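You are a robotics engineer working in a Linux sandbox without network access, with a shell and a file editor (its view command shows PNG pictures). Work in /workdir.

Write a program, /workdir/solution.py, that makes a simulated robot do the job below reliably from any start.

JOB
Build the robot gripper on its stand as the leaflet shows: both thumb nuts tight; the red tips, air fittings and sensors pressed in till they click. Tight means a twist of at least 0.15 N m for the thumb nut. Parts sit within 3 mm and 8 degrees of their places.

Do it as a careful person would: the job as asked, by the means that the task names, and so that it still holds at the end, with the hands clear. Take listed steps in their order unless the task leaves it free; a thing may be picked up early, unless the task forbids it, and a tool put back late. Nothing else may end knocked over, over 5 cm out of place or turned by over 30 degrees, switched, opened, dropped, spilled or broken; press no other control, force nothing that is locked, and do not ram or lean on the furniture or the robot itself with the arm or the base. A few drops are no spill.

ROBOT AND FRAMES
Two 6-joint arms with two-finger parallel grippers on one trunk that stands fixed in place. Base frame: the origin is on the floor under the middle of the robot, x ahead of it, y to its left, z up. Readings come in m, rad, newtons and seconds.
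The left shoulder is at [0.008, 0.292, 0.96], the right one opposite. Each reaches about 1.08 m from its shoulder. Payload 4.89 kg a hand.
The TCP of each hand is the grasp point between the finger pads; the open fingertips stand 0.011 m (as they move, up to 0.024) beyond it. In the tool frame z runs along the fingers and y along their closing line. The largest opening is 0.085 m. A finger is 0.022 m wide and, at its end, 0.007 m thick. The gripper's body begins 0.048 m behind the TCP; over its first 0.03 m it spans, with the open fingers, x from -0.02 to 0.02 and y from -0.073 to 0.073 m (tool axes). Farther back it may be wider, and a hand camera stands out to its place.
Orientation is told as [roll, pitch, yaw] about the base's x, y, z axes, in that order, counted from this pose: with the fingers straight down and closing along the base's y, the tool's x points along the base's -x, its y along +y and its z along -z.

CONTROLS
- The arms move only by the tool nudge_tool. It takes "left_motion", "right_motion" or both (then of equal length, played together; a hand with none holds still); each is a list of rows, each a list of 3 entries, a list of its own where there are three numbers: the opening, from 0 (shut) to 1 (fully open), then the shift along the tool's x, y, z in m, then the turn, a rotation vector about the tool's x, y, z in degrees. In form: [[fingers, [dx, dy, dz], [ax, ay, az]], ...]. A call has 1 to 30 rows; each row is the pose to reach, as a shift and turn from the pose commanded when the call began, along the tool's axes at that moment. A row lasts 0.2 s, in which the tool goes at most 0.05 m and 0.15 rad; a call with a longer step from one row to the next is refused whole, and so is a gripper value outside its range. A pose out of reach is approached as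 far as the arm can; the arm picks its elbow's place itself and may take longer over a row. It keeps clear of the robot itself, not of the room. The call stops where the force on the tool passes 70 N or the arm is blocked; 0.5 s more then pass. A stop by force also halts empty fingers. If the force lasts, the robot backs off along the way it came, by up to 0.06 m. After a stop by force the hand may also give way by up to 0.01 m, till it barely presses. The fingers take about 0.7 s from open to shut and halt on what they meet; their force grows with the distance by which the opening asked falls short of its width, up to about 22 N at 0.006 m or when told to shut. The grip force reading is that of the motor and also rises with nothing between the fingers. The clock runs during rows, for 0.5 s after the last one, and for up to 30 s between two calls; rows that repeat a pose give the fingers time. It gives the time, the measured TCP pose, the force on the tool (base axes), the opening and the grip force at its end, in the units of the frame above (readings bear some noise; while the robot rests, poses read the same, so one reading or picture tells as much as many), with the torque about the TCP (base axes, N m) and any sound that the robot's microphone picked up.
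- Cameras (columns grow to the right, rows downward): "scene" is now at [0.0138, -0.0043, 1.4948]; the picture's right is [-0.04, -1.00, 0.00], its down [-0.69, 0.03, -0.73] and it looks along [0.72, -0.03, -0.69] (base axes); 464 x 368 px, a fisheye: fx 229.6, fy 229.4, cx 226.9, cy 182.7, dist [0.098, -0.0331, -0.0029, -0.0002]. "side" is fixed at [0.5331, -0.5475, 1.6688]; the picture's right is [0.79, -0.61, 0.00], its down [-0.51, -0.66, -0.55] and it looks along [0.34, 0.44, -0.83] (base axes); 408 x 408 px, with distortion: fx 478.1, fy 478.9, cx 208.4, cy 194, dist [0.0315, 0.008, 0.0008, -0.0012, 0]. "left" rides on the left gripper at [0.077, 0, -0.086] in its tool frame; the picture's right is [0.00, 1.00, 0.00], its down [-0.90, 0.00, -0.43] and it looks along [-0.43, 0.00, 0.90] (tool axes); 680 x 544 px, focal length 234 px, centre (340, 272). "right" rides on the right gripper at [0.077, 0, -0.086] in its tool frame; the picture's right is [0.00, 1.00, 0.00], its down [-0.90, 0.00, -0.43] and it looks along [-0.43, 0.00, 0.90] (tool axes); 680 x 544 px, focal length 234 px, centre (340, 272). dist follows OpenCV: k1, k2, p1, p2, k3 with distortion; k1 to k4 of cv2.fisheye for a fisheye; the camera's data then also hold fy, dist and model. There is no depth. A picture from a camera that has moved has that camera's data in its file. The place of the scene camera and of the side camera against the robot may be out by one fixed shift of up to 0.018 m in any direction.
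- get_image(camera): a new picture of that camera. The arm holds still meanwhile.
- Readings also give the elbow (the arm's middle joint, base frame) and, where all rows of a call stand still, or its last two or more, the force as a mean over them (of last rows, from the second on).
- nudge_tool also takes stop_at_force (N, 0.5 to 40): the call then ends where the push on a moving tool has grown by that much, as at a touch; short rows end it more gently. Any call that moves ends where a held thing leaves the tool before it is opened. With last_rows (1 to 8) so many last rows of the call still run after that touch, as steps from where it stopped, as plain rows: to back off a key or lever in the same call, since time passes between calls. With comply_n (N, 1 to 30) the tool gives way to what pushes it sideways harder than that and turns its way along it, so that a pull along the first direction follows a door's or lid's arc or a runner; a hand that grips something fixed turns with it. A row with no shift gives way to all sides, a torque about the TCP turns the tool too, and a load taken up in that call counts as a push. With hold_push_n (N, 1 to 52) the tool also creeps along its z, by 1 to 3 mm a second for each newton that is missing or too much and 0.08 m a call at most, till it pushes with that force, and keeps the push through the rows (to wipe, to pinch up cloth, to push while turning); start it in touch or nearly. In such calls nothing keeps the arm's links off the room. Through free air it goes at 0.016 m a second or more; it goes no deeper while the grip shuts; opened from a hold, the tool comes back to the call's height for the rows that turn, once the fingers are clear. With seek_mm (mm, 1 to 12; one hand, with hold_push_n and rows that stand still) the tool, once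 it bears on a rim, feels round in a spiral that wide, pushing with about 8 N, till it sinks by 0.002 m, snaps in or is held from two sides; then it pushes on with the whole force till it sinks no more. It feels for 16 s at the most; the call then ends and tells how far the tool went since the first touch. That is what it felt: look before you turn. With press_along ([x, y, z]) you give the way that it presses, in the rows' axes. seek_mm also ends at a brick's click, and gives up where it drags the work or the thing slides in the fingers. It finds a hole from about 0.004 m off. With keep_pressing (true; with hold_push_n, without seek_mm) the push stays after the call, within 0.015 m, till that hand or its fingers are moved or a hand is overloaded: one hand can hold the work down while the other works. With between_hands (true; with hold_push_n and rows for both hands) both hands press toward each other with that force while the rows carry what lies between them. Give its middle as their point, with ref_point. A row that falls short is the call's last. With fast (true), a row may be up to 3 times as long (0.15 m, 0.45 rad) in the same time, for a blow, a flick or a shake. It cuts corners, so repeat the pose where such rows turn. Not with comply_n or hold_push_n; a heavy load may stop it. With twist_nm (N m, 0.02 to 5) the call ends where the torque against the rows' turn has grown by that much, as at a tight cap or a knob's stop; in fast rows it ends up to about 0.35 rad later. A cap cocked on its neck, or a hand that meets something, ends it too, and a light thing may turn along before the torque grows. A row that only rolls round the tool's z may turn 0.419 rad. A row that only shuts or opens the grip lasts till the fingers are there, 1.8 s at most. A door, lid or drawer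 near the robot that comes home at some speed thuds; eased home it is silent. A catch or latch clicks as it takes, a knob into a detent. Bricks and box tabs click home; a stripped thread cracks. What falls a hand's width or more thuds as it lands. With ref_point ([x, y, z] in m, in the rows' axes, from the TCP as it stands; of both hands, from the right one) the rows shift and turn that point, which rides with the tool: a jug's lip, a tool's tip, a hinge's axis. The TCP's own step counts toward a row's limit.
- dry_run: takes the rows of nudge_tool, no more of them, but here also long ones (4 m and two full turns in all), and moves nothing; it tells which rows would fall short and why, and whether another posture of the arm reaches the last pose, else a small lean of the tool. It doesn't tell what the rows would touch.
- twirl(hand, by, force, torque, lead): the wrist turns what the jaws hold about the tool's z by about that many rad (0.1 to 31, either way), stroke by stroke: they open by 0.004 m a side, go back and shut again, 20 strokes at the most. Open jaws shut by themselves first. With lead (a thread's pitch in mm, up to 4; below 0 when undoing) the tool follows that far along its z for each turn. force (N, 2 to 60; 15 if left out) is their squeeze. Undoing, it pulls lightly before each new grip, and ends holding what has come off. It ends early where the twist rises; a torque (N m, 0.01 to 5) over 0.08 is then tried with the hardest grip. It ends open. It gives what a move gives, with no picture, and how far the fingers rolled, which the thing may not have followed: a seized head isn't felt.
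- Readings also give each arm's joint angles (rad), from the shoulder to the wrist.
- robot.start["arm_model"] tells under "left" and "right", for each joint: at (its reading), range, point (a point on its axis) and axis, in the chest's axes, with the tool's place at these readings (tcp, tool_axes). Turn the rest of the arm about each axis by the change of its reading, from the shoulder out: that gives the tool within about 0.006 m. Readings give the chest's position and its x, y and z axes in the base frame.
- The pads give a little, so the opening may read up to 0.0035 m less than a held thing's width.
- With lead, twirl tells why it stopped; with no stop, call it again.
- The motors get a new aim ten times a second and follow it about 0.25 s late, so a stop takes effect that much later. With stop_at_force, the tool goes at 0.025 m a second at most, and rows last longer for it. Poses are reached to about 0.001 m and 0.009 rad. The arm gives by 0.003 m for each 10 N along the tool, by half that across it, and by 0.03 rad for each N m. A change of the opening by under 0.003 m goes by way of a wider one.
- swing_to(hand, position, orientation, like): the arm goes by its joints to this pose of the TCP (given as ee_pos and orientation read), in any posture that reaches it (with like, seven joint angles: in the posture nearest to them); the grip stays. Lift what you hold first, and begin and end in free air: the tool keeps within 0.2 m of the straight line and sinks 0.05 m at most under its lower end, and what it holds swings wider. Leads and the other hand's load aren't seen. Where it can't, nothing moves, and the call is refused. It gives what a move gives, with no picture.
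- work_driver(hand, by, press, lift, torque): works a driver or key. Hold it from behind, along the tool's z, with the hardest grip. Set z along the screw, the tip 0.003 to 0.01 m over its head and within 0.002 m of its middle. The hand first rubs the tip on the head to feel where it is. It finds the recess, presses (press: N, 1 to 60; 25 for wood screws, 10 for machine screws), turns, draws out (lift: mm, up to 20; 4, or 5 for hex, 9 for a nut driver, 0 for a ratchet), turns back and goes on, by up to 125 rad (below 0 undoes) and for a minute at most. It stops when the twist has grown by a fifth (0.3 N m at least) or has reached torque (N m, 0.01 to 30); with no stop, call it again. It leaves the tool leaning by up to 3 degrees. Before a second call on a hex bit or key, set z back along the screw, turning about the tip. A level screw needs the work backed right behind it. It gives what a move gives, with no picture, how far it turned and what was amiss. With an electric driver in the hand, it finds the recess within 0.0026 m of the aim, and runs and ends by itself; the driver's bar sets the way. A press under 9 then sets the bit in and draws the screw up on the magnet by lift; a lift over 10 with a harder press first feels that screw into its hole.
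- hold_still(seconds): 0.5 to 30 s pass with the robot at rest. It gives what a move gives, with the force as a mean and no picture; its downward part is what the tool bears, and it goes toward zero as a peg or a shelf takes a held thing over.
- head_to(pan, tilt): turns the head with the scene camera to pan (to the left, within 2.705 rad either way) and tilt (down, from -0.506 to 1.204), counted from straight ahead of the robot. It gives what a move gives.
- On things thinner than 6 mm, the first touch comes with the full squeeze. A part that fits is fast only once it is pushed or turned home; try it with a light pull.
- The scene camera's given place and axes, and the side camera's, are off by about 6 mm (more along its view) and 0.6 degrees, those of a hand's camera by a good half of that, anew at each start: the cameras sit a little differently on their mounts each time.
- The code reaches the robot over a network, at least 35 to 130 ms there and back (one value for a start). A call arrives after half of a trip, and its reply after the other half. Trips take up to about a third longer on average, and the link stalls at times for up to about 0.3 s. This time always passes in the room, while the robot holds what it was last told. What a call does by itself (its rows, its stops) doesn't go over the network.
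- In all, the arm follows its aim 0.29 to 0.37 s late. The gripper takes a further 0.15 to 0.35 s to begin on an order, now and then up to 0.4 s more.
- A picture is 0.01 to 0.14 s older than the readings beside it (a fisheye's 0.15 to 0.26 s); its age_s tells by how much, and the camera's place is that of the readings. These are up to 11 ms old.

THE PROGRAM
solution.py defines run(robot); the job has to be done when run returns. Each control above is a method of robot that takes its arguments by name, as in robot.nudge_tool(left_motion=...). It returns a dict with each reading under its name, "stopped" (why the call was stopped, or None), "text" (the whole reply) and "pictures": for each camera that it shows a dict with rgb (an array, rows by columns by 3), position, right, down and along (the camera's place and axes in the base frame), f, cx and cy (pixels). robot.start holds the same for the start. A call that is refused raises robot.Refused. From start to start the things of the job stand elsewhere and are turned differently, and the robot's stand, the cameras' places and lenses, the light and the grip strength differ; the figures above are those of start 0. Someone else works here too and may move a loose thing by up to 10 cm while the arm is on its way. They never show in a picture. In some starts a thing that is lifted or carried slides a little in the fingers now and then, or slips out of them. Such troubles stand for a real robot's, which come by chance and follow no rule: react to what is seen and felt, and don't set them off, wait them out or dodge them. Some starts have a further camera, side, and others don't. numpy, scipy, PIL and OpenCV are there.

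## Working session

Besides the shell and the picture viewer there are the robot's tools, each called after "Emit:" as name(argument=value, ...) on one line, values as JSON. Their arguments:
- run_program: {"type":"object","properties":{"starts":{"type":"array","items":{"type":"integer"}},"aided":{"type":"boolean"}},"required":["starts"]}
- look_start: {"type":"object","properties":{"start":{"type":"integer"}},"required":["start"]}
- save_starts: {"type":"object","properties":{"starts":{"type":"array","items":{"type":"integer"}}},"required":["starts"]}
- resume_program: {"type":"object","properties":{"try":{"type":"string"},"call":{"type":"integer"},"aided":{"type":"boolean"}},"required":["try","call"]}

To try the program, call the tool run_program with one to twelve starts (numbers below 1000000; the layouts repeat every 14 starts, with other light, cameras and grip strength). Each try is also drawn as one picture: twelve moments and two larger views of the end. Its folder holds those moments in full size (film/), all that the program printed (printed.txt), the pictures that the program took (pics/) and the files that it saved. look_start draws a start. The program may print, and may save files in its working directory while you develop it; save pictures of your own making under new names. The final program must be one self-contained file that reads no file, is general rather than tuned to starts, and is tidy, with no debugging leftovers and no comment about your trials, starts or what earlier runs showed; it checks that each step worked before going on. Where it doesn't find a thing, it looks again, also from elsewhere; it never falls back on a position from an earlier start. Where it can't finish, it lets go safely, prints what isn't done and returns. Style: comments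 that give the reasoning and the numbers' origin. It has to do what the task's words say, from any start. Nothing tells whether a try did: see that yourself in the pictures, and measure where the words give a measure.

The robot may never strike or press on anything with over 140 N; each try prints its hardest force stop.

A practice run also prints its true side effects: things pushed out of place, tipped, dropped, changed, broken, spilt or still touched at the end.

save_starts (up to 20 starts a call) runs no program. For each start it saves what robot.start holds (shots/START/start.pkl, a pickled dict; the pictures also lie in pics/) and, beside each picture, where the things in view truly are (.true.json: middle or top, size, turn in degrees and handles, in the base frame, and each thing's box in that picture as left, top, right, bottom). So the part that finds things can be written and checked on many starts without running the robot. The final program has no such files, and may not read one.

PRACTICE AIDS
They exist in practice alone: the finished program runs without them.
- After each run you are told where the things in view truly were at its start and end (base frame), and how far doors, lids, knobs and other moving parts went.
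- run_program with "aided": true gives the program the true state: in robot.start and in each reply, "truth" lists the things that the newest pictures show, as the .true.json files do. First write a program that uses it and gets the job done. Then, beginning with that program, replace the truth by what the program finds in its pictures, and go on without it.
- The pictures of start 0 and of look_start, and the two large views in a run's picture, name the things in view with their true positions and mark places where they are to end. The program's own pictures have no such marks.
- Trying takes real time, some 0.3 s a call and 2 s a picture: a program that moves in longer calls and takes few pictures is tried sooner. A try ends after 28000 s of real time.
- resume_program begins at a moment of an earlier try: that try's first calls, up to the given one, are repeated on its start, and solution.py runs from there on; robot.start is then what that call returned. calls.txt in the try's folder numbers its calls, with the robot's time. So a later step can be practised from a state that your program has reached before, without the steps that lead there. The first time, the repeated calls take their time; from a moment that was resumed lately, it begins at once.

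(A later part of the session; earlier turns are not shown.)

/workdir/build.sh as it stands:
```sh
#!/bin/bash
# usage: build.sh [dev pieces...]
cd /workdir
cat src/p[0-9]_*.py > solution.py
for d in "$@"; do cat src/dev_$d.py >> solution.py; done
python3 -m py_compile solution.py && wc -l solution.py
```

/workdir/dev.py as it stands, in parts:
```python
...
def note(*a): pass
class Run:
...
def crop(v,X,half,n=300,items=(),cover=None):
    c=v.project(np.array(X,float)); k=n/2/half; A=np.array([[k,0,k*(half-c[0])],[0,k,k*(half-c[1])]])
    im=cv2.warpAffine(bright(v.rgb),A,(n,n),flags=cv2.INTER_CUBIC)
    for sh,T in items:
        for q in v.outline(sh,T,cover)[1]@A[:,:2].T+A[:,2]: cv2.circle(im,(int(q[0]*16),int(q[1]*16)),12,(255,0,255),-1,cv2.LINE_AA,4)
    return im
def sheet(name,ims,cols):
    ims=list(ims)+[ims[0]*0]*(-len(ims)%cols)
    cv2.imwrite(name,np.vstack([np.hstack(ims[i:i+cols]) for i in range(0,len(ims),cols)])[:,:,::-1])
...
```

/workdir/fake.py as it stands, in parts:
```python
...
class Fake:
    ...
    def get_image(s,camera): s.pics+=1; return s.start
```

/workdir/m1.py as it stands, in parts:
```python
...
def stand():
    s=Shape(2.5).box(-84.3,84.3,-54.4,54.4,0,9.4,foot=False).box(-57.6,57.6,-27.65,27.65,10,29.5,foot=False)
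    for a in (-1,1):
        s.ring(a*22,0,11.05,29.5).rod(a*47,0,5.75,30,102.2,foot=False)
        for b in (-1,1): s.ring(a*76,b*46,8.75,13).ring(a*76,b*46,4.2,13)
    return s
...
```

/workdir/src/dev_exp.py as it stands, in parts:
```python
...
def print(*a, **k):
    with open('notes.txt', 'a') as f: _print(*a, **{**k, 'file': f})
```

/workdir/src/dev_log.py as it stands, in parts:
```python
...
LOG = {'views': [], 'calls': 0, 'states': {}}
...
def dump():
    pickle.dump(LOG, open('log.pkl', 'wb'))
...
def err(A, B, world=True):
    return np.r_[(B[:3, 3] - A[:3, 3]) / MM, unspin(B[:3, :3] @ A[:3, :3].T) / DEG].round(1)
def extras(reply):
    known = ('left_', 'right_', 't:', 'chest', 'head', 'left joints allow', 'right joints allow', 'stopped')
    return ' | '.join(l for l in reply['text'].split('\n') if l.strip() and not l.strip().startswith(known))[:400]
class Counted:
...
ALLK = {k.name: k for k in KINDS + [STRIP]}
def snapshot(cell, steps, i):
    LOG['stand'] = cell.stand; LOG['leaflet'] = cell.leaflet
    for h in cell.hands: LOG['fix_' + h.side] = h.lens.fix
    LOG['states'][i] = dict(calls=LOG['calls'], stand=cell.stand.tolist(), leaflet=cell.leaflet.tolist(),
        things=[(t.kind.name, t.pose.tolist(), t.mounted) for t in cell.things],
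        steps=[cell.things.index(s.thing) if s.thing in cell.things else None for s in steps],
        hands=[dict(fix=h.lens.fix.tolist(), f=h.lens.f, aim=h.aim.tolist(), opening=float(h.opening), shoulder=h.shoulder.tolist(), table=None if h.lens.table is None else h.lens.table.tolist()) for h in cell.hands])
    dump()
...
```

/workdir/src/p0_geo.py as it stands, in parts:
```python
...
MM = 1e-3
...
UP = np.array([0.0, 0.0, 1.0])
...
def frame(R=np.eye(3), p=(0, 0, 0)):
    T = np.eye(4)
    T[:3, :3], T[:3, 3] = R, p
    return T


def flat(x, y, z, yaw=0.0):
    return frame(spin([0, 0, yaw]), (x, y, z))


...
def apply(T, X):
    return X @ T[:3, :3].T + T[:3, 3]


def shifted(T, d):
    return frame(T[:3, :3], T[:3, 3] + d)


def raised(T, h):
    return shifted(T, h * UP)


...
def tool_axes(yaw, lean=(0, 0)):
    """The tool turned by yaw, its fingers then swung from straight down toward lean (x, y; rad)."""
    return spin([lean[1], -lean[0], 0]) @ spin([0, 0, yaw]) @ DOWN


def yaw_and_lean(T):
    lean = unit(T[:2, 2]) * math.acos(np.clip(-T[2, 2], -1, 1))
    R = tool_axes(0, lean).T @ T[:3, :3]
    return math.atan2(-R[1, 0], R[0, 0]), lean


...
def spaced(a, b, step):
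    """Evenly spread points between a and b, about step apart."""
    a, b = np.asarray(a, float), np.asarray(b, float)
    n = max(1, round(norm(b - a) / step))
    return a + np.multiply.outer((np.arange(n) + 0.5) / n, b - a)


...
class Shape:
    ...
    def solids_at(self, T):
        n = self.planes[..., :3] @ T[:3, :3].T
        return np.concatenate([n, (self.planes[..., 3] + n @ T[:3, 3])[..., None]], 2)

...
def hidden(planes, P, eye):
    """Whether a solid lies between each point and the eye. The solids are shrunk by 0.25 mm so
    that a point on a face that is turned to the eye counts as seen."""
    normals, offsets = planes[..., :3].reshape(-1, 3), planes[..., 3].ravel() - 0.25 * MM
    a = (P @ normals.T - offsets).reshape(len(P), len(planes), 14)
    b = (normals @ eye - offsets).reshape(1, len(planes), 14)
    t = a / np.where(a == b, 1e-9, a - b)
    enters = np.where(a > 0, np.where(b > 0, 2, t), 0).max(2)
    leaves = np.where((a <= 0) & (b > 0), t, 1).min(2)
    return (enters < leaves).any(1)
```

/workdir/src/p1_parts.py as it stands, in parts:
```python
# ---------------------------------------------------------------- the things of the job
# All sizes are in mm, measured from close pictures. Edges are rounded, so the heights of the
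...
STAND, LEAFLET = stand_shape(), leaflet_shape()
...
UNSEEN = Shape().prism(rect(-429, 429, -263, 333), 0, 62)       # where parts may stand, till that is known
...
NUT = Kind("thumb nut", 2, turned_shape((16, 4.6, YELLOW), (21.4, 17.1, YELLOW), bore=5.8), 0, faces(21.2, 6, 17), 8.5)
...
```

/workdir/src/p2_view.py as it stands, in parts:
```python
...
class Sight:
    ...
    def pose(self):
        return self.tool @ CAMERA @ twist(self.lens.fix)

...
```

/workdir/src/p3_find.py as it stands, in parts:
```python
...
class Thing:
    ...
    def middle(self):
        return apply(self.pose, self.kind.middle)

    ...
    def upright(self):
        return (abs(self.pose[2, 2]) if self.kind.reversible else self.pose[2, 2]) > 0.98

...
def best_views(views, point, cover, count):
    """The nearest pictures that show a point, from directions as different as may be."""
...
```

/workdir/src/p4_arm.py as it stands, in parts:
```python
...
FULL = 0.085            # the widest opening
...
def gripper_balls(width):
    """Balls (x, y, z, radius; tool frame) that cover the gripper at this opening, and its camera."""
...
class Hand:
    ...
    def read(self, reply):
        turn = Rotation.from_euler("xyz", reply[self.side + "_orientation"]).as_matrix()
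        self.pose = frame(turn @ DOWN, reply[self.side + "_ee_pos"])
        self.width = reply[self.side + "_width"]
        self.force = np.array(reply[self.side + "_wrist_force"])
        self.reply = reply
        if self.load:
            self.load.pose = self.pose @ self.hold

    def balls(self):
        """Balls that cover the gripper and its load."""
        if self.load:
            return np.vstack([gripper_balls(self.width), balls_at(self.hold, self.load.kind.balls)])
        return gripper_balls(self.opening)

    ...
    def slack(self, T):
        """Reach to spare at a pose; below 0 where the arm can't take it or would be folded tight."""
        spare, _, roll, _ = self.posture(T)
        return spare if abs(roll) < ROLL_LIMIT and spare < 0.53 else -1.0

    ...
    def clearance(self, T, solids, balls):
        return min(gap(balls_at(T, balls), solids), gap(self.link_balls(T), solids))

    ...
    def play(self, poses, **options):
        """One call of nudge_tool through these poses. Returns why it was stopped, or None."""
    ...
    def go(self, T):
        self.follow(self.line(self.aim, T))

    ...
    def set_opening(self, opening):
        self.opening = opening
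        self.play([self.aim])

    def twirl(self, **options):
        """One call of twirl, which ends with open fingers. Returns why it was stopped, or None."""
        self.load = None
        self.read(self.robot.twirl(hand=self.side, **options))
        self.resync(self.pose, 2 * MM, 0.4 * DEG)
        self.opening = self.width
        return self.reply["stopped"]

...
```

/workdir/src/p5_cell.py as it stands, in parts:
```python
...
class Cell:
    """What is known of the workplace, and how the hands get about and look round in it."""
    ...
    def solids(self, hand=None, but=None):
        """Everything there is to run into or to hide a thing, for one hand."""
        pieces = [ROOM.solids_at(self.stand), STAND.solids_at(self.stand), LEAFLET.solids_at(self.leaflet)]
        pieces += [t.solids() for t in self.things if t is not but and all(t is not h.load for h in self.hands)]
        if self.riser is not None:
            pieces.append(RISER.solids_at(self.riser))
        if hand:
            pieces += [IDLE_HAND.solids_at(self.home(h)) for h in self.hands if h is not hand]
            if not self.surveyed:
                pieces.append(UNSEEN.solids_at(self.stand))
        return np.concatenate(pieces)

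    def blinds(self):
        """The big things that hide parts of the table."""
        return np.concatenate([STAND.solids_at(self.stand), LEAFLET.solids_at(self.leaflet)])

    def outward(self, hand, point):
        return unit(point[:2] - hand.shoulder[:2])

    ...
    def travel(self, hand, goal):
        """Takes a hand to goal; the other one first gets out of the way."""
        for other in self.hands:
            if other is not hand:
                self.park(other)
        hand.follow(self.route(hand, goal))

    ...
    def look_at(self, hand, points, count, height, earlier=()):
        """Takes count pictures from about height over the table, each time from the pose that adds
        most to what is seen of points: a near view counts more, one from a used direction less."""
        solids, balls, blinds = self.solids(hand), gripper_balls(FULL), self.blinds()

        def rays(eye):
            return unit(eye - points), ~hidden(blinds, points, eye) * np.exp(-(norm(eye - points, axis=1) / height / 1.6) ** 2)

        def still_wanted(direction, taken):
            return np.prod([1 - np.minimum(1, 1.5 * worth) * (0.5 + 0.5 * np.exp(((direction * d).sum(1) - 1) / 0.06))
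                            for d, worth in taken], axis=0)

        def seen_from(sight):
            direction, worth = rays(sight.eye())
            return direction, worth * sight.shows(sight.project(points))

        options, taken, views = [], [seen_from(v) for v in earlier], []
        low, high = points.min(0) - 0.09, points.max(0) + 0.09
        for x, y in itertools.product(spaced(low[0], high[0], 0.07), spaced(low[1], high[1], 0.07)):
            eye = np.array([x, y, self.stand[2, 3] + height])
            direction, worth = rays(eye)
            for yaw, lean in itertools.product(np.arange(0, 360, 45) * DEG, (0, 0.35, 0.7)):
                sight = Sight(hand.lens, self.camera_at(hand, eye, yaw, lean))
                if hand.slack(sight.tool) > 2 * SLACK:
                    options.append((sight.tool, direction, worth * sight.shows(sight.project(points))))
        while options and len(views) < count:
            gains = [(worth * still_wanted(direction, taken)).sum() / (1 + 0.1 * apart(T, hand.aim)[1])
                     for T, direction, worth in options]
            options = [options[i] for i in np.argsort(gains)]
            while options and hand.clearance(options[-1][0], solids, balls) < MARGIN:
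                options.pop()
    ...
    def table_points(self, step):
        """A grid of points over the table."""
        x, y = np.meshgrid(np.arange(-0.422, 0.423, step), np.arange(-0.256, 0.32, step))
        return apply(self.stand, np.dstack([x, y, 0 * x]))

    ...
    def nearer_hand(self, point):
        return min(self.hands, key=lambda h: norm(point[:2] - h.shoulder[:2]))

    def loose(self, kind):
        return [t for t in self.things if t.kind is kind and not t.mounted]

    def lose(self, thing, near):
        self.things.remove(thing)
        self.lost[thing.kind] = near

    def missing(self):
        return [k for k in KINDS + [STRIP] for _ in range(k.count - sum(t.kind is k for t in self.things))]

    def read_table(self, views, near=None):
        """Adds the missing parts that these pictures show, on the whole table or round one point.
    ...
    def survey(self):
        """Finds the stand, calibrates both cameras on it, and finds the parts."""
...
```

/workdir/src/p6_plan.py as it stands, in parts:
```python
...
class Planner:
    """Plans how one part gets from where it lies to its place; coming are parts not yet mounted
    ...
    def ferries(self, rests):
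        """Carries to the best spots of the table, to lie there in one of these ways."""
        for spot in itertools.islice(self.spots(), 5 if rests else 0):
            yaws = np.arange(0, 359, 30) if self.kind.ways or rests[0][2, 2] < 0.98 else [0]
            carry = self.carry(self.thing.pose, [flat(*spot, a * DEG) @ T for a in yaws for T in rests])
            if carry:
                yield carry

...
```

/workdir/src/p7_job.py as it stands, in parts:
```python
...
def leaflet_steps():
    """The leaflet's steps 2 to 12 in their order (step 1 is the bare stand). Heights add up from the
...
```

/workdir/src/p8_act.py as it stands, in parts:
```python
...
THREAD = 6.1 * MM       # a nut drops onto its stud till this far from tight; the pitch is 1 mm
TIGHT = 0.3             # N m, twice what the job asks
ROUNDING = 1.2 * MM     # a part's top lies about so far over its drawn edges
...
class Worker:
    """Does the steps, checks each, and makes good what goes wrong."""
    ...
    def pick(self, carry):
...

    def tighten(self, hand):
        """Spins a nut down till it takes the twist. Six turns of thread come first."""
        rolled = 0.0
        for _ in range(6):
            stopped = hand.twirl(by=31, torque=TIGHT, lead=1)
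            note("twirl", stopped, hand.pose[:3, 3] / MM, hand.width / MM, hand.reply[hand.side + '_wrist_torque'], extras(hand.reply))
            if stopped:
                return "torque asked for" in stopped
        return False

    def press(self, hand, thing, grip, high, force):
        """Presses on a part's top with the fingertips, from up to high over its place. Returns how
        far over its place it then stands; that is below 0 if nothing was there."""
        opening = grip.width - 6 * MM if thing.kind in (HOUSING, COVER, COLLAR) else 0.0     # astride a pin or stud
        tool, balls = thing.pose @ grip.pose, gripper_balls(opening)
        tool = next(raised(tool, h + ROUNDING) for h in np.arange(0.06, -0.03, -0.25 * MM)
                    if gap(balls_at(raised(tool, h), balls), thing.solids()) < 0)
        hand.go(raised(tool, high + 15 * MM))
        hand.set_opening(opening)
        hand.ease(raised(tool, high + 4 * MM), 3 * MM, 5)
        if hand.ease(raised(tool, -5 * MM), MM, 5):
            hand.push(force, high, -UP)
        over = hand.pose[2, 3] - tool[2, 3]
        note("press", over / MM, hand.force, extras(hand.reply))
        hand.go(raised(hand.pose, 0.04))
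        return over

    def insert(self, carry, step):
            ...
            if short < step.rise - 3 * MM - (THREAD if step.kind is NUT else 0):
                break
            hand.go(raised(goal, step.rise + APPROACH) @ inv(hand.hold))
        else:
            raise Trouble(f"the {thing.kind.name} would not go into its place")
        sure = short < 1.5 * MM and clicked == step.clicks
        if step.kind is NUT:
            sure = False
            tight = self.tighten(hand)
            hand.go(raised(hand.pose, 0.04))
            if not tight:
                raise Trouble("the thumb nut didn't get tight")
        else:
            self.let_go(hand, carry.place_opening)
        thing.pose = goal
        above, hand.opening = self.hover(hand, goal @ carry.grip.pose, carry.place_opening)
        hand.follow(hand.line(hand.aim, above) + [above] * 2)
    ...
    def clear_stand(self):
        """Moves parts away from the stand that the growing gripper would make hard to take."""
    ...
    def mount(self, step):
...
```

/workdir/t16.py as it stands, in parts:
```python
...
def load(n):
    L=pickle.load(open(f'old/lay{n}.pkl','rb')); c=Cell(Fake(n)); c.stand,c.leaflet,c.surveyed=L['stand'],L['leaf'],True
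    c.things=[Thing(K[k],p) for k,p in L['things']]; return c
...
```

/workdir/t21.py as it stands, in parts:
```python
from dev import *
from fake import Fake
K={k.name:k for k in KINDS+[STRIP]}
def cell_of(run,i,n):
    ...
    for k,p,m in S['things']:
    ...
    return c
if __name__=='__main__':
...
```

View /workdir/v/a.png

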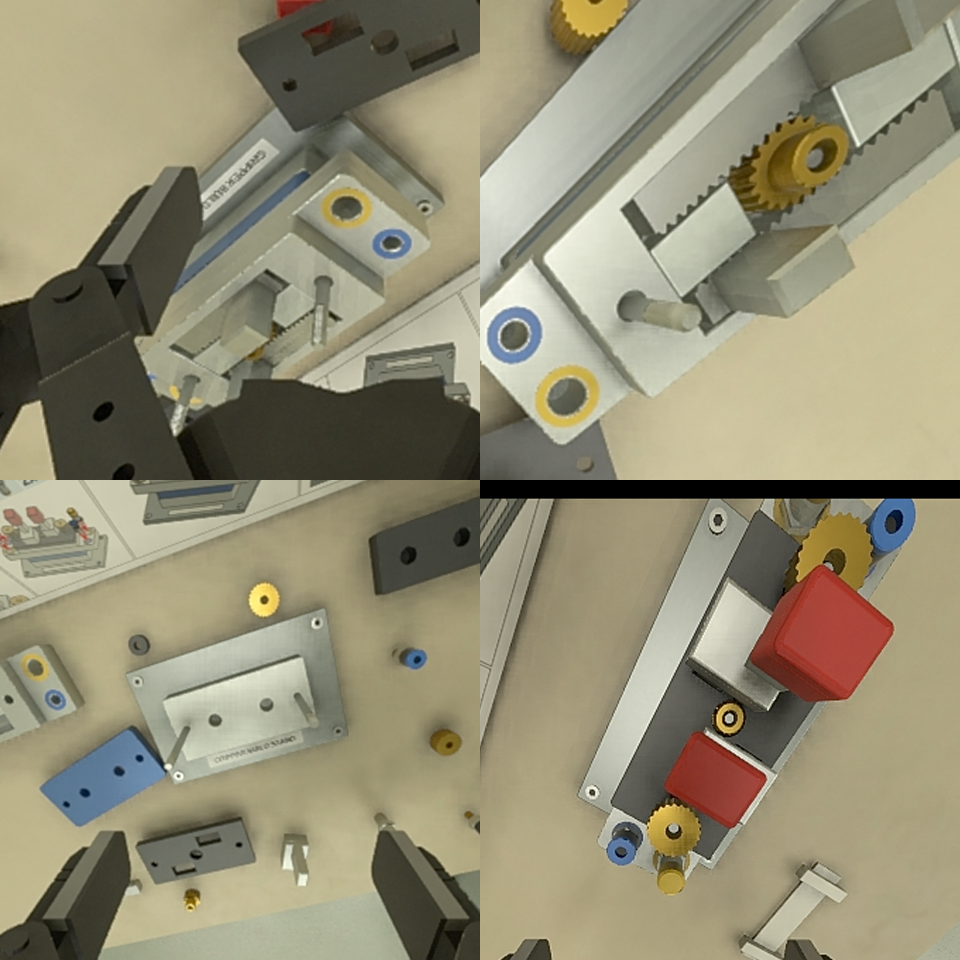

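```bash
cd /workdir && cat > t29.py <<'E'
import dev
from dev import *
from t21 import *
from fake import Fake
run,n=sys.argv[1],int(sys.argv[2])
r=Run(run); S=r.log['states'][-1]; c=Cell(Fake(n)); c.stand,c.leaflet=np.array(S['stand']),np.array(S['leaflet'])
nv=next((i for i,e in enumerate(r.log['views']) if i>=24),24)
V=[r[i] for i in range(2,24)]
dev.VERBOSE=True
c.read_table(V)
for t in c.things: print(t.kind.name,(t.middle()*1e3).round(),t.pose[2,:3].round(1),t.dbg)
print([k.name for k in c.missing()])
for t in c.things:
    if not t.upright():
        B=best_views(V,t.middle(),c.solids(but=t)[2:],4)
        sheet('v/a.png',[crop(v,t.middle(),45,330,[(t.kind.shape,t.pose)]) for v in B],4)
E
python3 t29.py 016_start10 10 | sed 's/np.float64//g' | cut -c1-210; head -12 runs/016_start10/notes.txt | cut -c1-200
```

```text
None [0.92  0.399 0.74 ] 0.99 4 [(5.71, 'adapter plate', [0.0, 0.0, 1.0], 0.82, 0.57), (1.91, 'adapter plate', [0.0, 0.0, 1.0], 0.37, 0.55)]
None [0.856 0.234 0.74 ] 0.98 4 [(4.67, 'cover plate', [0.0, 0.0, 1.0], 0.72, 0.54), (3.04, 'cover plate', [-0.0, 0.0, -1.0], 0.56, 0.54)]
None [0.992 0.191 0.74 ] 0.97 4 [(4.83, 'housing', [0.0, 0.0, 1.0], 0.75, 0.37), (0.99, 'housing', [0.0, 0.0, 1.0], 0.34, 0.31)]
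None [ 0.674 -0.141  0.74 ] 0.93 4 [(4.48, 'strip', [0.0, 0.0, 1.0], 0.65, 0.57), (0.62, 'strip', [0.0, 0.0, 1.0], 0.24, 0.45)]
4 [ 0.496 -0.168  0.74 ] 0.98 4 [(1.65, 'sensor', [0.0, 0.0, 1.0], 0.7, 0.39), (-0.68, 'sensor', [1.0, 0.3, -0.1], 0.29, -0.15)]
4 [ 0.471 -0.077  0.74 ] 0.98 4 [(1.72, 'sensor', [0.0, 0.0, 1.0], 0.74, 0.33)]
3 [ 0.664 -0.067  0.74 ] 0.98 4 [(1.86, 'air fitting', [0.0, 0.0, 1.0], 0.76, 0.43)]
3 [ 0.596 -0.036  0.74 ] 0.97 4 [(1.71, 'air fitting', [0.0, 0.0, 1.0], 0.73, 0.43)]
None [ 0.567 -0.262  0.74 ] 1.03 4 [(2.41, 'red tip', [0.0, 0.0, 1.0], 0.75, 0.59), (2.4, 'red tip', [0.0, 0.0, 1.0], 0.75, 0.59)]
None [0.6   0.184 0.74 ] 1.02 4 [(2.35, 'red tip', [0.0, 0.0, 1.0], 0.73, 0.56), (2.35, 'red tip', [0.0, 0.0, 1.0], 0.73, 0.56)]
None [ 0.598 -0.131  0.74 ] 1.02 4 [(2.59, 'thumb nut', [0.0, 0.0, 1.0], 0.84, 0.59), (0.95, 'thumb nut', [1.0, 0.3, 0.0], 0.43, 0.58)]
None [0.734 0.147 0.74 ] 1.02 4 [(2.39, 'finger', [0.0, 0.0, 1.0], 0.66, 0.5), (2.2, 'finger', [0.0, 0.0, 1.0], 0.62, 0.5)]
None [0.645 0.124 0.74 ] 1.01 4 [(2.32, 'thumb nut', [0.0, 0.0, 1.0], 0.81, 0.46), (0.76, 'thumb nut', [1.0, 0.3, 0.0], 0.44, 0.44)]
None [1.051 0.096 0.74 ] 1.0 4 [(1.81, 'pinion', [0.0, 0.0, 1.0], 0.68, 0.59), (0.76, 'pinion', [-0.0, 0.0, -1.0], 0.43, 0.49)]
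None [0.645 0.016 0.74 ] 0.96 4 [(1.82, 'collar', [0.0, 0.0, 1.0], 0.77, 0.46), (0.53, 'collar', [1.0, 0.3, 0.0], 0.42, 0.42)]
None [0.672 0.261 0.74 ] 0.95 4 [(1.16, 'finger', [0.0, 0.0, 1.0], 0.47, 0.26), (0.2, 'finger', [0.0, 0.0, 1.0], 0.29, 0.25)]
None [0.671 0.268 0.74 ] 0.95 4 [(1.17, 'finger', [0.0, 0.0, 1.0], 0.47, 0.26), (0.33, 'finger', [-1.0, 0.0, -0.2], 0.37, 0.24)]
None [0.904 0.104 0.74 ] 0.94 4 [(1.9, 'collar', [0.0, 0.0, 1.0], 0.81, 0.44), (0.68, 'collar', [1.0, 0.3, 0.0], 0.48, 0.4)]
None [1.07  0.326 0.74 ] 0.85 4 [(1.59, 'rack', [0.0, 0.0, 1.0], 0.59, 0.27), (0.7, 'rack', [0.0, 0.0, 1.0], 0.44, 0.15)]
None [0.957 0.284 0.74 ] 0.83 4 [(2.05, 'rack', [0.0, 0.0, 1.0], 0.67, 0.26), (0.89, 'rack', [0.0, 0.0, 1.0], 0.47, 0.17)]
None [0.672 0.257 0.74 ] 0.81 4 [(1.15, 'finger', [0.0, 0.0, 1.0], 0.47, 0.26), (0.4, 'dowel', [1.0, 0.3, 0.0], 0.37, 0.39)]
None [0.675 0.247 0.74 ] 0.81 4 [(0.76, 'dowel', [1.0, 0.3, 0.0], 0.53, 0.28), (0.19, 'dowel', [0.0, 0.0, 1.0], 0.27, 0.35)]
None [0.746 0.131 0.74 ] 0.75 4 [(0.25, 'finger', [0.0, 0.0, 1.0], 0.25, 0.4), (0.13, 'finger', [0.0, -0.9, -0.4], 0.26, 0.42)]
None [0.664 0.273 0.74 ] 0.72 4 [(0.34, 'finger', [-1.0, 0.0, -0.2], 0.37, 0.24), (0.32, 'dowel', [1.0, 0.3, 0.0], 0.33, 0.43)]
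None [0.675 0.281 0.74 ] 0.72 4 [(0.32, 'dowel', [0.0, 0.0, 1.0], 0.33, 0.3), (0.26, 'dowel', [1.0, 0.3, 0.0], 0.33, 0.38)]
None [0.657 0.266 0.74 ] 0.7 4 [(2.31, 'finger', [0.0, 0.0, 1.0], 0.72, 0.22), (2.29, 'finger', [0.0, 0.0, 1.0], 0.71, 0.22)]
None [0.585 0.194 0.74 ] 0.6 2 []
None [1.021 0.172 0.74 ] 0.54 4 [(1.13, 'dowel', [0.0, 0.0, 1.0], 0.58, 0.52), (-0.19, 'dowel', [1.0, 0.3, 0.0], 0.2, 0.33)]
None [0.582 0.22  0.74 ] 0.54 3 [(-0.49, 'dowel', [0.0, 0.0, 1.0], 0.05, 0.36), (-0.69, 'dowel', [1.0, 0.3, 0.0], 0.07, 0.27)]
None [0.569 0.217 0.74 ] 0.54 2 [(0.14, 'dowel', [1.0, 0.3, 0.0], 0.21, 0.59), (0.01, 'dowel', [0.0, 0.0, 1.0], 0.11, 0.59)]
None [0.605 0.242 0.74 ] 0.53 4 [(-0.51, 'dowel', [0.0, 0.0, 1.0], 0.04, 0.36), (-0.73, 'dowel', [1.0, 0.3, 0.0], 0.04, 0.31)]
None [0.593 0.241 0.74 ] 0.53 2 [(0.05, 'dowel', [1.0, 0.3, 0.0], 0.18, 0.6), (-0.04, 'dowel', [0.0, 0.0, 1.0], 0.1, 0.6)]
None [0.995 0.149 0.74 ] 0.51 4 [(0.87, 'dowel', [0.0, 0.0, 1.0], 0.46, 0.5), (-0.18, 'dowel', [1.0, 0.3, 0.0], 0.2, 0.37)]
None [0.992 0.146 0.74 ] 0.51 4 [(0.78, 'dowel', [0.0, 0.0, 1.0], 0.43, 0.5), (-0.22, 'dowel', [1.0, 0.3, 0.0], 0.23, 0.26)]
None [0.757 0.138 0.74 ] 0.5 4 [(-0.34, 'dowel', [1.0, 0.3, 0.0], 0.2, 0.23), (-0.41, 'dowel', [0.0, 0.0, 1.0], 0.16, 0.09)]
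None [0.605 0.236 0.74 ] 0.49 4 [(-0.52, 'dowel', [0.0, 0.0, 1.0], 0.04, 0.34), (-0.89, 'dowel', [1.0, 0.3, 0.0], 0.03, 0.19)]
None [0.582 0.23  0.74 ] 0.49 2 [(0.05, 'dowel', [0.0, 0.0, 1.0], 0.13, 0.6), (0.0, 'dowel', [1.0, 0.3, 0.0], 0.16, 0.6)]
None [1.048 0.197 0.74 ] 0.49 4 [(1.23, 'dowel', [0.0, 0.0, 1.0], 0.6, 0.53), (0.18, 'dowel', [1.0, 0.3, 0.0], 0.28, 0.46)]
None [0.626 0.258 0.74 ] 0.48 4 [(-0.43, 'dowel', [0.0, 0.0, 1.0], 0.08, 0.32), (-0.78, 'dowel', [1.0, 0.3, 0.0], 0.08, 0.17)]
None [0.617 0.265 0.74 ] 0.48 3 [(0.17, 'dowel', [1.0, 0.3, 0.0], 0.21, 0.6), (-0.13, 'dowel', [0.0, 0.0, 1.0], 0.07, 0.6)]
None [ 0.646 -0.309  0.74 ] 0.48 4 [(1.18, 'dowel', [0.0, 0.0, 1.0], 0.71, 0.13)]
adapter plate [920. 400. 747.] [0. 0. 1.] (0.82, 0.57, 0.99)
cover plate [854. 234. 756.] [0. 0. 1.] (0.72, 0.54, 0.98)
housing [989. 193. 753.] [0. 0. 1.] (0.75, 0.37, 0.97)
strip [ 671. -141.  748.] [0. 0. 1.] (0.65, 0.57, 0.93)
sensor [ 496. -168.  762.] [0. 0. 1.] (0.7, 0.39, 0.98)
sensor [471. -77. 762.] [0. 0. 1.] (0.74, 0.33, 0.98)
air fitting [663. -67. 759.] [0. 0. 1.] (0.76, 0.43, 0.98)
air fitting [595. -36. 759.] [0. 0. 1.] (0.73, 0.43, 0.97)
red tip [ 567. -261.  750.] [0. 0. 1.] (0.75, 0.59, 1.03)
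red tip [603. 183. 750.] [0. 0. 1.] (0.73, 0.56, 1.02)
thumb nut [ 597. -129.  749.] [0. 0. 1.] (0.84, 0.59, 1.02)
finger [728. 149. 760.] [0. 0. 1.] (0.66, 0.5, 1.02)
thumb nut [645. 124. 749.] [0. 0. 1.] (0.81, 0.46, 1.01)
pinion [1051.   96.  748.] [0. 0. 1.] (0.68, 0.59, 1.0)
collar [644.  16. 744.] [0. 0. 1.] (0.77, 0.46, 0.96)
collar [904. 105. 744.] [0. 0. 1.] (0.81, 0.44, 0.94)
rack [1070.  326.  751.] [0. 0. 1.] (0.59, 0.27, 0.85)
rack [954. 281. 751.] [0. 0. 1.] (0.67, 0.26, 0.83)
dowel [674. 251. 745.] [1.  0.3 0. ] (0.53, 0.28, 0.81)
finger [668. 259. 760.] [0. 0. 1.] (0.72, 0.22, 0.7)
dowel [ 647. -309.  753.] [0. 0. 1.] (0.71, 0.13, 0.48)
[]
[53] missing [] cpu 67.77
[53] #### step 0 t 111.0 cpu 74.52
[53] == dowel right True 0.5 (0.0, 0.0, 0.0) 17.4
[56] hover 24 0.7 [-0.    0.39  0.  ] 0.0
[61] shut 9.8 [ 0.2 -0.3 -1.1] [ 0.3 -0.5  0.1 -0.1  0.  -0.1] [0.1 0.4 0.2] 33.8
[64] hold 25 0.44 [-0.1  -0.06 -0.12] 0.0 9.5
[66] near [-0.2  0.5 19.4 -0.   0.2 -0.2]
[67] enter False [ 0.1  0.3 13.  -0.2  0.2 -0.2] [-0.1 -1.3  0.6]
[68] push 8 False  [ 0.5  0.4 -0.2 -0.1  0.1 -0.2] [-1.4 -1.3  7.6] 
[72] after 26 0.71 [ 0.06 -0.33 -0.  ] [ 0.09  0.03 -0.  ]
[72] #### step 1 t 173.8 cpu 79.07
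Traceback (most recent call last):
```

View /workdir/v/a.png

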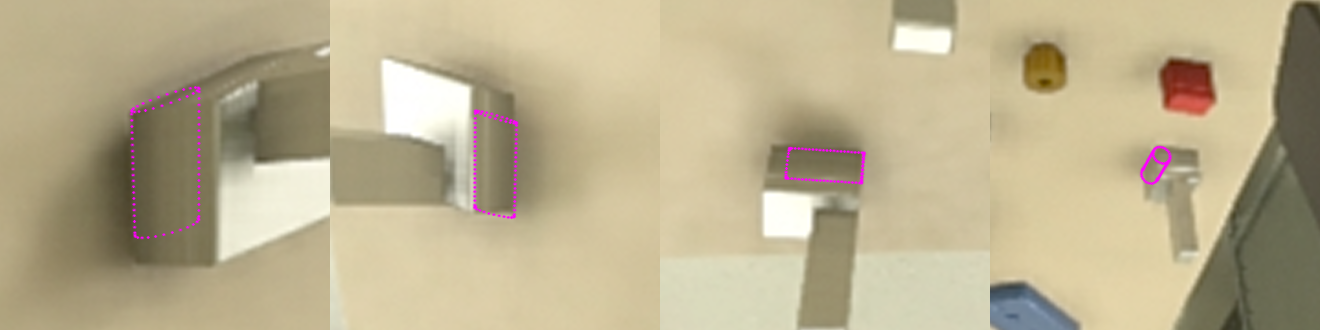

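```bash
cd /workdir && cp -r src old/src_ctx4 && python3 - <<'E'
import re
def sub(f,a,b,c=1):
    s=open(f).read(); assert s.count(a)>=1,(f,a); open(f,'w').write(s.replace(a,b,c))
s=open('src/p8_act.py').read()
i,j=s.index('    def tighten('),s.index('    def press(')
s=s[:i]+'''    def tighten(self, hand, seat, grip):
        """Spins a nut down till it seats, then twists it. Returns whether the wrist felt it tight.
        The hand creeps upward as it twirls, so each round begins at a set height."""
        def tool_at(turn, height):
            return raised(seat @ flat(0, 0, 0, turn) @ grip.pose, NUT.free - grip.corners[:, 2].min() + height)

        hand.load = None
        for _ in range(8):
            hand.set_opening(grip.width + 10 * MM)
            hand.go(tool_at(0, 2.5 * MM))       # one call takes the nut down by about 3 mm
            stopped = hand.twirl(by=31, torque=0.07, lead=1)
            note("twirl", stopped, err(tool_at(0, 0), hand.pose), hand.width / MM, extras(hand.reply))
            if "shut on nothing" in (stopped or ""):
                return False
            if stopped:
                hand.set_opening(grip.width + 10 * MM)
                hand.go(tool_at(0.6, 0))
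                hand.set_opening(0.0)
                # Short rows, since the arm stops a third of a second late.
                stopped = hand.play([tool_at(0.6 - 0.05 * i, 0) for i in range(1, 31)], twist_nm=TIGHT)
                note("twist", stopped, err(tool_at(0.6, 0), hand.pose), hand.width / MM, hand.force, hand.torque, extras(hand.reply))
                hand.play([hand.aim] * 3)
                note("still", hand.torque)
                felt = hand.torque[2]
                hand.set_opening(grip.width + 10 * MM)
                note("open", hand.torque)
                if felt - hand.torque[2] > 0.8 * TIGHT:
                    return True
        return False

'''+s[j:]
open('src/p8_act.py','w').write(s)
sub('src/p8_act.py','tight = self.tighten(hand)','tight = self.tighten(hand, goal, carry.grip)')
sub('src/p8_act.py','TIGHT = 0.3             # N m, twice what the job asks','TIGHT = 0.24            # N m; the job asks for 0.15, and the pads slide at about 0.3')
sub('src/p4_arm.py','''        self.force = np.array(reply[self.side + "_wrist_force"])
''','''        self.force, self.torque = (np.array(reply[f"{self.side}_wrist_{name}"]) for name in ("force", "torque"))
''')
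# overlap handling in detect
sub('src/p0_geo.py','''# ---------------------------------------------------------------- the things of the job''','XX',0) if False else None
sub('src/p0_geo.py','''    return (enters < leaves).any(1)
''','''    return (enters < leaves).any(1)


def onto(solids, points):
    """The points, each lifted to the top of the solids that stand over it."""
    top = points[..., 2]
    for planes in solids:
        slopes = np.where(np.abs(planes[:, 2]) < 1e-6, 1e-6, planes[:, 2])
        z = (planes[:, 3] - points[..., :2] @ planes[:, :2].T) / slopes
        high, low = z[..., slopes > 0].min(-1), z[..., slopes < 0].max(-1)
        top = np.where(high > low, np.maximum(top, high), top)
    return np.concatenate([points[..., :2], top[..., None]], -1)
''')
sub('src/p5_cell.py','''                pieces.append(UNSEEN.solids_at(self.stand))
''','''                pieces.append(UNSEEN.solids_at(self.stand))
                if self.lost:       # a fallen part may lie on top of what is built
                    pieces += [t.kind.shape.solids_at(raised(t.pose, 0.03)) for t in self.things if t.mounted]
                    pieces.append(STAND.solids_at(raised(self.stand, 0.03)))
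''')
sub('src/p5_cell.py','''        solids, balls, blinds = self.solids(hand), gripper_balls(FULL), self.blinds()
''','''        solids, balls, blinds = self.solids(hand), gripper_balls(FULL), self.solids()[2:]
''')
sub('src/p5_cell.py','''        for x, y in itertools.product(spaced(low[0], high[0], 0.07), spaced(low[1], high[1], 0.07)):
            eye = np.array([x, y, self.stand[2, 3] + height])
''','''        for x, y in itertools.product(spaced(low[0], high[0], 0.07), spaced(low[1], high[1], 0.07)):
            eye = np.array([x, y, self.stand[2, 3] + height])
            if self.lost and norm(eye[:2] - self.stand[:2, 3]) < 0.12:
                eye[2] += 0.07
''')
E
cat > src/dev_drop.py <<'E'
def run(robot):
    robot = Counted(robot)
    rng = np.random.default_rng(int(robot.start['right_ee_pos'][0] * 1e4))
    try:
        cell, steps = Cell(robot), leaflet_steps()
        cell.survey()
        worker = Worker(cell, steps)
        key = (round(cell.stand[0, 3], 2), round(cell.stand[1, 3], 2))
        note('stand', key, 'missing', [k.name for k in cell.missing()])
        snapshot(cell, steps, -1)
        upto, drops = PLANS[int(np.argmin([norm(np.array(p) - cell.stand[:2, 3]) for p in PLACES]))]
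        if upto: worker.clear_stand()
        for i in range(upto):
            note('#### step', i)
            worker.mount(steps[i])
        LOG['drops'] = []
        for n, (name, where) in enumerate(drops):
            kind = ALLK[name]
            try:
                carry = next((c for t in cell.loose(kind) for c in itertools.islice(Planner(cell, t).ferries(kind.rests[:1]), 1)), None)
                if not carry: continue
                worker.pick(carry); hand = carry.hand; thing = carry.thing
                if where == 'part':
                    others = [t for t in cell.things if not t.mounted and t is not thing and t.kind.size < 0.07 and norm((t.middle() - hand.shoulder)[:2]) < 0.82]
                    at = others[rng.integers(len(others))].middle() + rng.normal(0, 0.012, 3)
                else:
                    at = apply(cell.stand, np.array([*where, 0]) * MM)
                T = shifted(hand.aim, (at - thing.middle()) * [1, 1, 0])
                T = frame(T[:3, :3], np.r_[T[:2, 3], 0.8])
                S = np.concatenate([cell.solids(hand)] + [t.kind.shape.solids_at(raised(t.pose, 0.015)) for t in cell.things if t.mounted])
                while hand.clearance(T, S, hand.balls()) < 0.025 or T[2, 3] < 0.87: T = raised(T, 0.005)
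                while hand.slack(T) < 0.01: T = frame(tool_axes(yaw_and_lean(T)[0], yaw_and_lean(T)[1] + 0.05 * cell.outward(hand, at)), T[:3, 3])
                cell.travel(hand, T)
                near = thing.middle(); hand.load = None
                hand.set_opening(FULL); hand.go(raised(hand.pose, 0.01))
                cell.lose(thing, near); cell.surveyed = False
                P = cell.table_points(0.02).reshape(-1, 3); P = P[norm((P - near)[:, :2], axis=1) < 0.13]
                P = onto(cell.solids()[2:], P) + 5 * MM * UP
                first = len(LOG['views'])
                cell.look_at(cell.nearer_hand(near), P, 6, 0.2)
                snapshot(cell, steps, 100 + n)
                LOG['drops'].append(dict(n=n, kind=name, near=near, views=(first, len(LOG['views'])), truth=robot.hold_still(seconds=0.5).get('truth'), truth2=robot.get_image(camera=hand.side).get('truth')))
                LOG['views'].append(dict(LOG['views'][-1]))
                note('dropped', name, near / MM)
                cell.surveyed = True
            except Trouble as e:
                note('TROUBLE', name, str(e))
                for h in cell.hands:
                    h.load = None; h.go(raised(h.pose, 0.05))
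        _print('DONE')
    except Exception:
        print(traceback.format_exc()); _print("EXC", traceback.format_exc()[-200:])
        snapshot(cell, steps, 99)
    dump()
import sys
_print = print
def print(*a, **k):
    with open('notes.txt', 'a') as f: _print(*a, **{**k, 'file': f})
E
python3 - <<'E'
import pickle,numpy as np
for n in (0,1,2,3,5,6,7,8,9,10,11,13):
    L=pickle.load(open(f'/workdir/old/lay{n}.pkl','rb')); S=L['stand']; print(n,S[:2,3].round(3),round(np.degrees(np.arctan2(S[1,0],S[0,0]))))
E
```

```text
0 [ 0.855 -0.04 ] -90
1 [0.855 0.11 ] -90
2 [0.855 0.06 ] -90
3 [0.855 0.16 ] -90
5 [0.855 0.06 ] -90
6 [0.855 0.01 ] -90
7 [0.718 0.145] -135
8 [0.855 0.16 ] -90
9 [0.905 0.11 ] -90
10 [0.788 0.075] -135
11 [0.855 0.01 ] -90
13 [0.855 0.01 ] -90
```

```bash
cd /workdir && cat >> src/dev_drop.py <<'E'
PLACES = [(0.855, -0.04), (0.855, 0.01), (0.855, 0.11), (0.718, 0.145)]
PLANS = [(0, [('dowel', (0, 5)), ('dowel', (25, -38)), ('rack', (-20, -30)), ('finger', (68, -25)), ('collar', (-30, 40)), ('pinion', (-70, 0)), ('thumb nut', (30, 38)), ('adapter plate', 'part'), ('cover plate', (30, 0)), ('housing', (-80, -70))]),
         (4, [('pinion', (12, 5)), ('rack', (-5, -12)), ('rack', (-50, -45)), ('collar', (-40, 15)), ('collar', (30, -42)), ('finger', 'part'), ('thumb nut', (72, 0)), ('cover plate', (10, 10))]),
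         (12, [('finger', (15, 0)), ('finger', (-40, -42)), ('red tip', (-10, 0)), ('red tip', (72, 10)), ('sensor', (-72, 10)), ('sensor', (30, -42)), ('air fitting', (40, 42)), ('air fitting', (0, 20))]),
         (12, [('sensor', (0, 0)), ('air fitting', (-72, 10)), ('red tip', (20, -42)), ('finger', (-30, 15)), ('finger', (72, 0)), ('red tip', 'part'), ('sensor', 'part'), ('air fitting', (-30, -42))])]
E
./build.sh log drop
```

```text
1825 solution.py
```

Emit:
run_program(starts=[0,6,1,7], aided=true)

```text
start 0: the program ran to its end; ended at 491 s after 245 calls; force stops 0; side effects: gr adapter is still touched; picture: runs/017_start0/film.png
truly, at the start (base frame, m): adapter plate middle [0.82, 0.253, 0.747], turned -74.0 degrees; gripper housing middle [0.921, 0.159, 0.758], turned -96.0 degrees; pinion middle [0.676, -0.001, 0.75], turned -23.0 degrees; cover plate middle [0.741, 0.11, 0.756], turned -117.0 degrees; short dowel middle [0.832, -0.317, 0.754], turned -128.0 degrees; toothed rack middle [0.663, 0.224, 0.757], turned 18.0 degrees; spacer collar middle [0.628, 0.126, 0.744], turned -130.0 degrees; gripper finger middle [1.032, -0.334, 0.77], turned -23.0 degrees; short dowel middle [0.802, -0.294, 0.754], turned -35.0 degrees; toothed rack middle [1.046, 0.228, 0.757], turned 116.0 degrees; spacer collar middle [0.693, -0.153, 0.744], turned -48.0 degrees; gripper finger middle [1.076, -0.396, 0.77], turned -78.0 degrees; thumb nut middle [0.695, -0.267, 0.749], turned 68.0 degrees; finger tip middle [0.768, -0.403, 0.751], turned 134.0 degrees; air fitting middle [0.754, -0.158, 0.759], turned 172.0 degrees; jaw sensor middle [0.861, -0.411, 0.764], turned -87.0 degrees
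truly, at the end (base frame, m): adapter plate middle [0.821, 0.253, 0.802], turned -74.0 degrees; gripper housing middle [0.921, 0.159, 0.758], turned -96.0 degrees; pinion middle [0.881, 0.035, 0.758], turned -106.0 degrees; cover plate middle [0.72, 0.131, 0.756], turned -149.0 degrees; short dowel middle [0.85, -0.059, 0.775], turned 150.0 degrees; toothed rack middle [0.732, 0.083, 0.77], turned -74.0 degrees; spacer collar middle [0.953, -0.145, 0.747], turned 73.0 degrees; gripper finger middle [0.736, -0.318, 0.75], turned -24.0 degrees; short dowel middle [0.809, -0.088, 0.755], turned -4.0 degrees; toothed rack middle [1.046, 0.228, 0.757], turned 116.0 degrees; spacer collar middle [0.693, -0.153, 0.744], turned -48.0 degrees; gripper finger middle [1.076, -0.396, 0.77], turned -78.0 degrees; thumb nut middle [0.954, -0.073, 0.751], turned -30.0 degrees; finger tip middle [0.768, -0.403, 0.751], turned 134.0 degrees; air fitting middle [0.754, -0.158, 0.759], turned 172.0 degrees; jaw sensor middle [0.861, -0.411, 0.764], turned -87.0 degrees
EXC om/_generator.pyx", line 677, in numpy.random._generator.Generator.integers
  File "numpy/random/_bounded_integers.pyx", line 1334, in numpy.random._bounded_integers._rand_int64
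ValueError: high <= 0

start 6: the program ran to its end; ended at 598 s after 306 calls; force stops 0; side effects: gr rack0 on the floor; picture: runs/017_start6/film.png
truly, at the start (base frame, m): adapter plate middle [0.728, 0.326, 0.747], turned -44.0 degrees; gripper housing middle [0.921, 0.264, 0.758], turned -98.0 degrees; pinion middle [0.718, -0.096, 0.75], turned -93.0 degrees; cover plate middle [0.736, 0.152, 0.756], turned -97.0 degrees; short dowel middle [0.821, 0.106, 0.754], turned 120.0 degrees; toothed rack middle [0.833, 0.241, 0.757], turned -59.0 degrees; spacer collar middle [0.731, 0.039, 0.744], turned 14.0 degrees; gripper finger middle [0.854, -0.111, 0.77], turned -55.0 degrees; short dowel middle [0.869, -0.3, 0.754], turned 145.0 degrees; toothed rack middle [1.071, 0.324, 0.757], turned 49.0 degrees; spacer collar middle [0.778, -0.148, 0.744], turned -96.0 degrees; gripper finger middle [0.781, -0.192, 0.77], turned 132.0 degrees; thumb nut middle [0.783, 0.057, 0.749], turned 158.0 degrees; finger tip middle [0.864, -0.172, 0.751], turned -119.0 degrees; air fitting middle [0.735, -0.027, 0.759], turned -105.0 degrees; jaw sensor middle [0.751, -0.292, 0.764], turned 153.0 degrees
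truly, at the end (base frame, m): adapter plate middle [0.855, 0.011, 0.777], turned -90.0 degrees; gripper housing middle [0.855, 0.011, 0.802], turned 90.0 degrees; pinion middle [0.868, 0.007, 0.81], turned 160.0 degrees; cover plate middle [0.927, -0.003, 0.784], turned -153.0 degrees; short dowel middle [0.855, -0.012, 0.768], turned 60.0 degrees; toothed rack middle [0.745, -0.345, 0.006], turned -14.0 degrees; spacer collar middle [0.742, -0.02, 0.744], turned 146.0 degrees; gripper finger middle [0.683, -0.052, 0.757], turned -18.0 degrees; short dowel middle [0.855, 0.032, 0.768], turned -170.0 degrees; toothed rack middle [0.711, 0.06, 0.757], turned 166.0 degrees; spacer collar middle [0.778, -0.148, 0.744], turned -96.0 degrees; gripper finger middle [0.781, -0.192, 0.77], turned 132.0 degrees; thumb nut middle [0.862, -0.066, 0.811], turned 176.0 degrees; finger tip middle [0.864, -0.172, 0.751], turned -119.0 degrees; air fitting middle [0.734, -0.029, 0.759], turned -106.0 degrees; jaw sensor middle [0.751, -0.292, 0.764], turned 153.0 degrees
DONE

start 1: the program ran to its end; ended at 2313 s after 751 calls; force stops 0; side effects: none; picture: runs/017_start1/film.png
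truly, at the start (base frame, m): adapter plate middle [0.663, 0.104, 0.747], turned -103.0 degrees; gripper housing middle [0.866, 0.324, 0.758], turned -89.0 degrees; pinion middle [1.102, 0.39, 0.75], turned 127.0 degrees; cover plate middle [0.685, 0.25, 0.756], turned -103.0 degrees; short dowel middle [0.725, -0.153, 0.754], turned -160.0 degrees; toothed rack middle [0.747, 0.403, 0.757], turned -178.0 degrees; spacer collar middle [0.975, -0.176, 0.744], turned -108.0 degrees; gripper finger middle [0.68, 0.001, 0.77], turned 37.0 degrees; short dowel middle [0.816, 0.018, 0.754], turned 94.0 degrees; toothed rack middle [0.913, 0.449, 0.757], turned -17.0 degrees; spacer collar middle [0.736, -0.195, 0.744], turned -50.0 degrees; gripper finger middle [1.014, -0.24, 0.77], turned 101.0 degrees; thumb nut middle [0.921, 0.098, 0.749], turned -66.0 degrees; finger tip middle [0.777, 0.221, 0.751], turned -43.0 degrees; air fitting middle [0.804, -0.1, 0.759], turned 86.0 degrees; jaw sensor middle [0.801, -0.053, 0.764], turned 103.0 degrees
truly, at the end (base frame, m): adapter plate middle [0.855, 0.11, 0.777], turned -90.0 degrees; gripper housing middle [0.855, 0.11, 0.802], turned 90.0 degrees; cover plate middle [0.856, 0.11, 0.818], turned 90.0 degrees; short dowel middle [0.855, 0.132, 0.768], turned 140.0 degrees; toothed rack middle [0.87, 0.111, 0.819], turned -90.0 degrees; spacer collar middle [0.855, 0.062, 0.826], turned -66.0 degrees; gripper finger middle [0.68, 0.001, 0.77], turned 37.0 degrees; short dowel middle [0.855, 0.088, 0.768], turned 5.0 degrees; toothed rack middle [0.84, 0.11, 0.819], turned 90.0 degrees; spacer collar middle [0.855, 0.157, 0.826], turned 24.0 degrees; gripper finger middle [1.014, -0.24, 0.77], turned 101.0 degrees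; thumb nut middle [0.855, 0.063, 0.84], turned -92.0 degrees; finger tip middle [0.777, 0.221, 0.751], turned -43.0 degrees; air fitting middle [0.804, -0.1, 0.759], turned 86.0 degrees; jaw sensor middle [0.801, -0.053, 0.764], turned 103.0 degrees; thumb nut middle [0.849, -0.056, 0.749], turned -45.0 degrees
EXC t(steps[i])
    ~~~~~~~~~~~~^^^^^^^^^^
  File "solution.py", line 1709, in mount
    raise Trouble(f"the {step.kind.name} could not be mounted")
<run_path>.Trouble: the thumb nut could not be mounted

start 7: the program ran to its end; ended at 2306 s after 745 calls; force stops 0; side effects: none; picture: runs/017_start7/film.png
truly, at the start (base frame, m): adapter plate middle [0.801, 0.272, 0.747], turned -120.0 degrees; gripper housing middle [0.919, 0.258, 0.758], turned -132.0 degrees; pinion middle [0.661, 0.377, 0.75], turned -15.0 degrees; cover plate middle [0.687, 0.304, 0.756], turned -136.0 degrees; short dowel middle [0.519, -0.013, 0.754], turned 54.0 degrees; toothed rack middle [0.747, 0.41, 0.757], turned 41.0 degrees; spacer collar middle [0.468, 0.088, 0.744], turned -16.0 degrees; gripper finger middle [0.578, -0.193, 0.77], turned -59.0 degrees; short dowel middle [0.589, -0.267, 0.754], turned -48.0 degrees; toothed rack middle [1.014, 0.235, 0.757], turned -161.0 degrees; spacer collar middle [0.814, 0.14, 0.744], turned -177.0 degrees; gripper finger middle [0.593, 0.259, 0.77], turned 23.0 degrees; thumb nut middle [0.539, 0.087, 0.749], turned -116.0 degrees; finger tip middle [0.457, -0.13, 0.751], turned 103.0 degrees; air fitting middle [0.623, 0.047, 0.759], turned -120.0 degrees; jaw sensor middle [0.486, -0.053, 0.764], turned -126.0 degrees
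truly, at the end (base frame, m): adapter plate middle [0.718, 0.145, 0.777], turned 45.0 degrees; gripper housing middle [0.717, 0.145, 0.802], turned -135.0 degrees; pinion middle [0.717, 0.145, 0.812], turned -37.0 degrees; cover plate middle [0.718, 0.144, 0.818], turned -135.0 degrees; short dowel middle [0.702, 0.13, 0.768], turned 51.0 degrees; toothed rack middle [0.728, 0.134, 0.819], turned -135.0 degrees; spacer collar middle [0.751, 0.178, 0.826], turned 17.0 degrees; gripper finger middle [0.578, -0.193, 0.77], turned -59.0 degrees; short dowel middle [0.733, 0.161, 0.768], turned -3.0 degrees; toothed rack middle [0.707, 0.157, 0.819], turned 45.0 degrees; spacer collar middle [0.685, 0.112, 0.826], turned 33.0 degrees; gripper finger middle [0.593, 0.259, 0.77], turned 23.0 degrees; thumb nut middle [0.536, 0.088, 0.749], turned -106.0 degrees; finger tip middle [0.457, -0.13, 0.751], turned 103.0 degrees; air fitting middle [0.623, 0.047, 0.759], turned -120.0 degrees; jaw sensor middle [0.486, -0.053, 0.764], turned -126.0 degrees
EXC t(steps[i])
    ~~~~~~~~~~~~^^^^^^^^^^
  File "solution.py", line 1709, in mount
    raise Trouble(f"the {step.kind.name} could not be mounted")
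<run_path>.Trouble: the thumb nut could not be mounted
```

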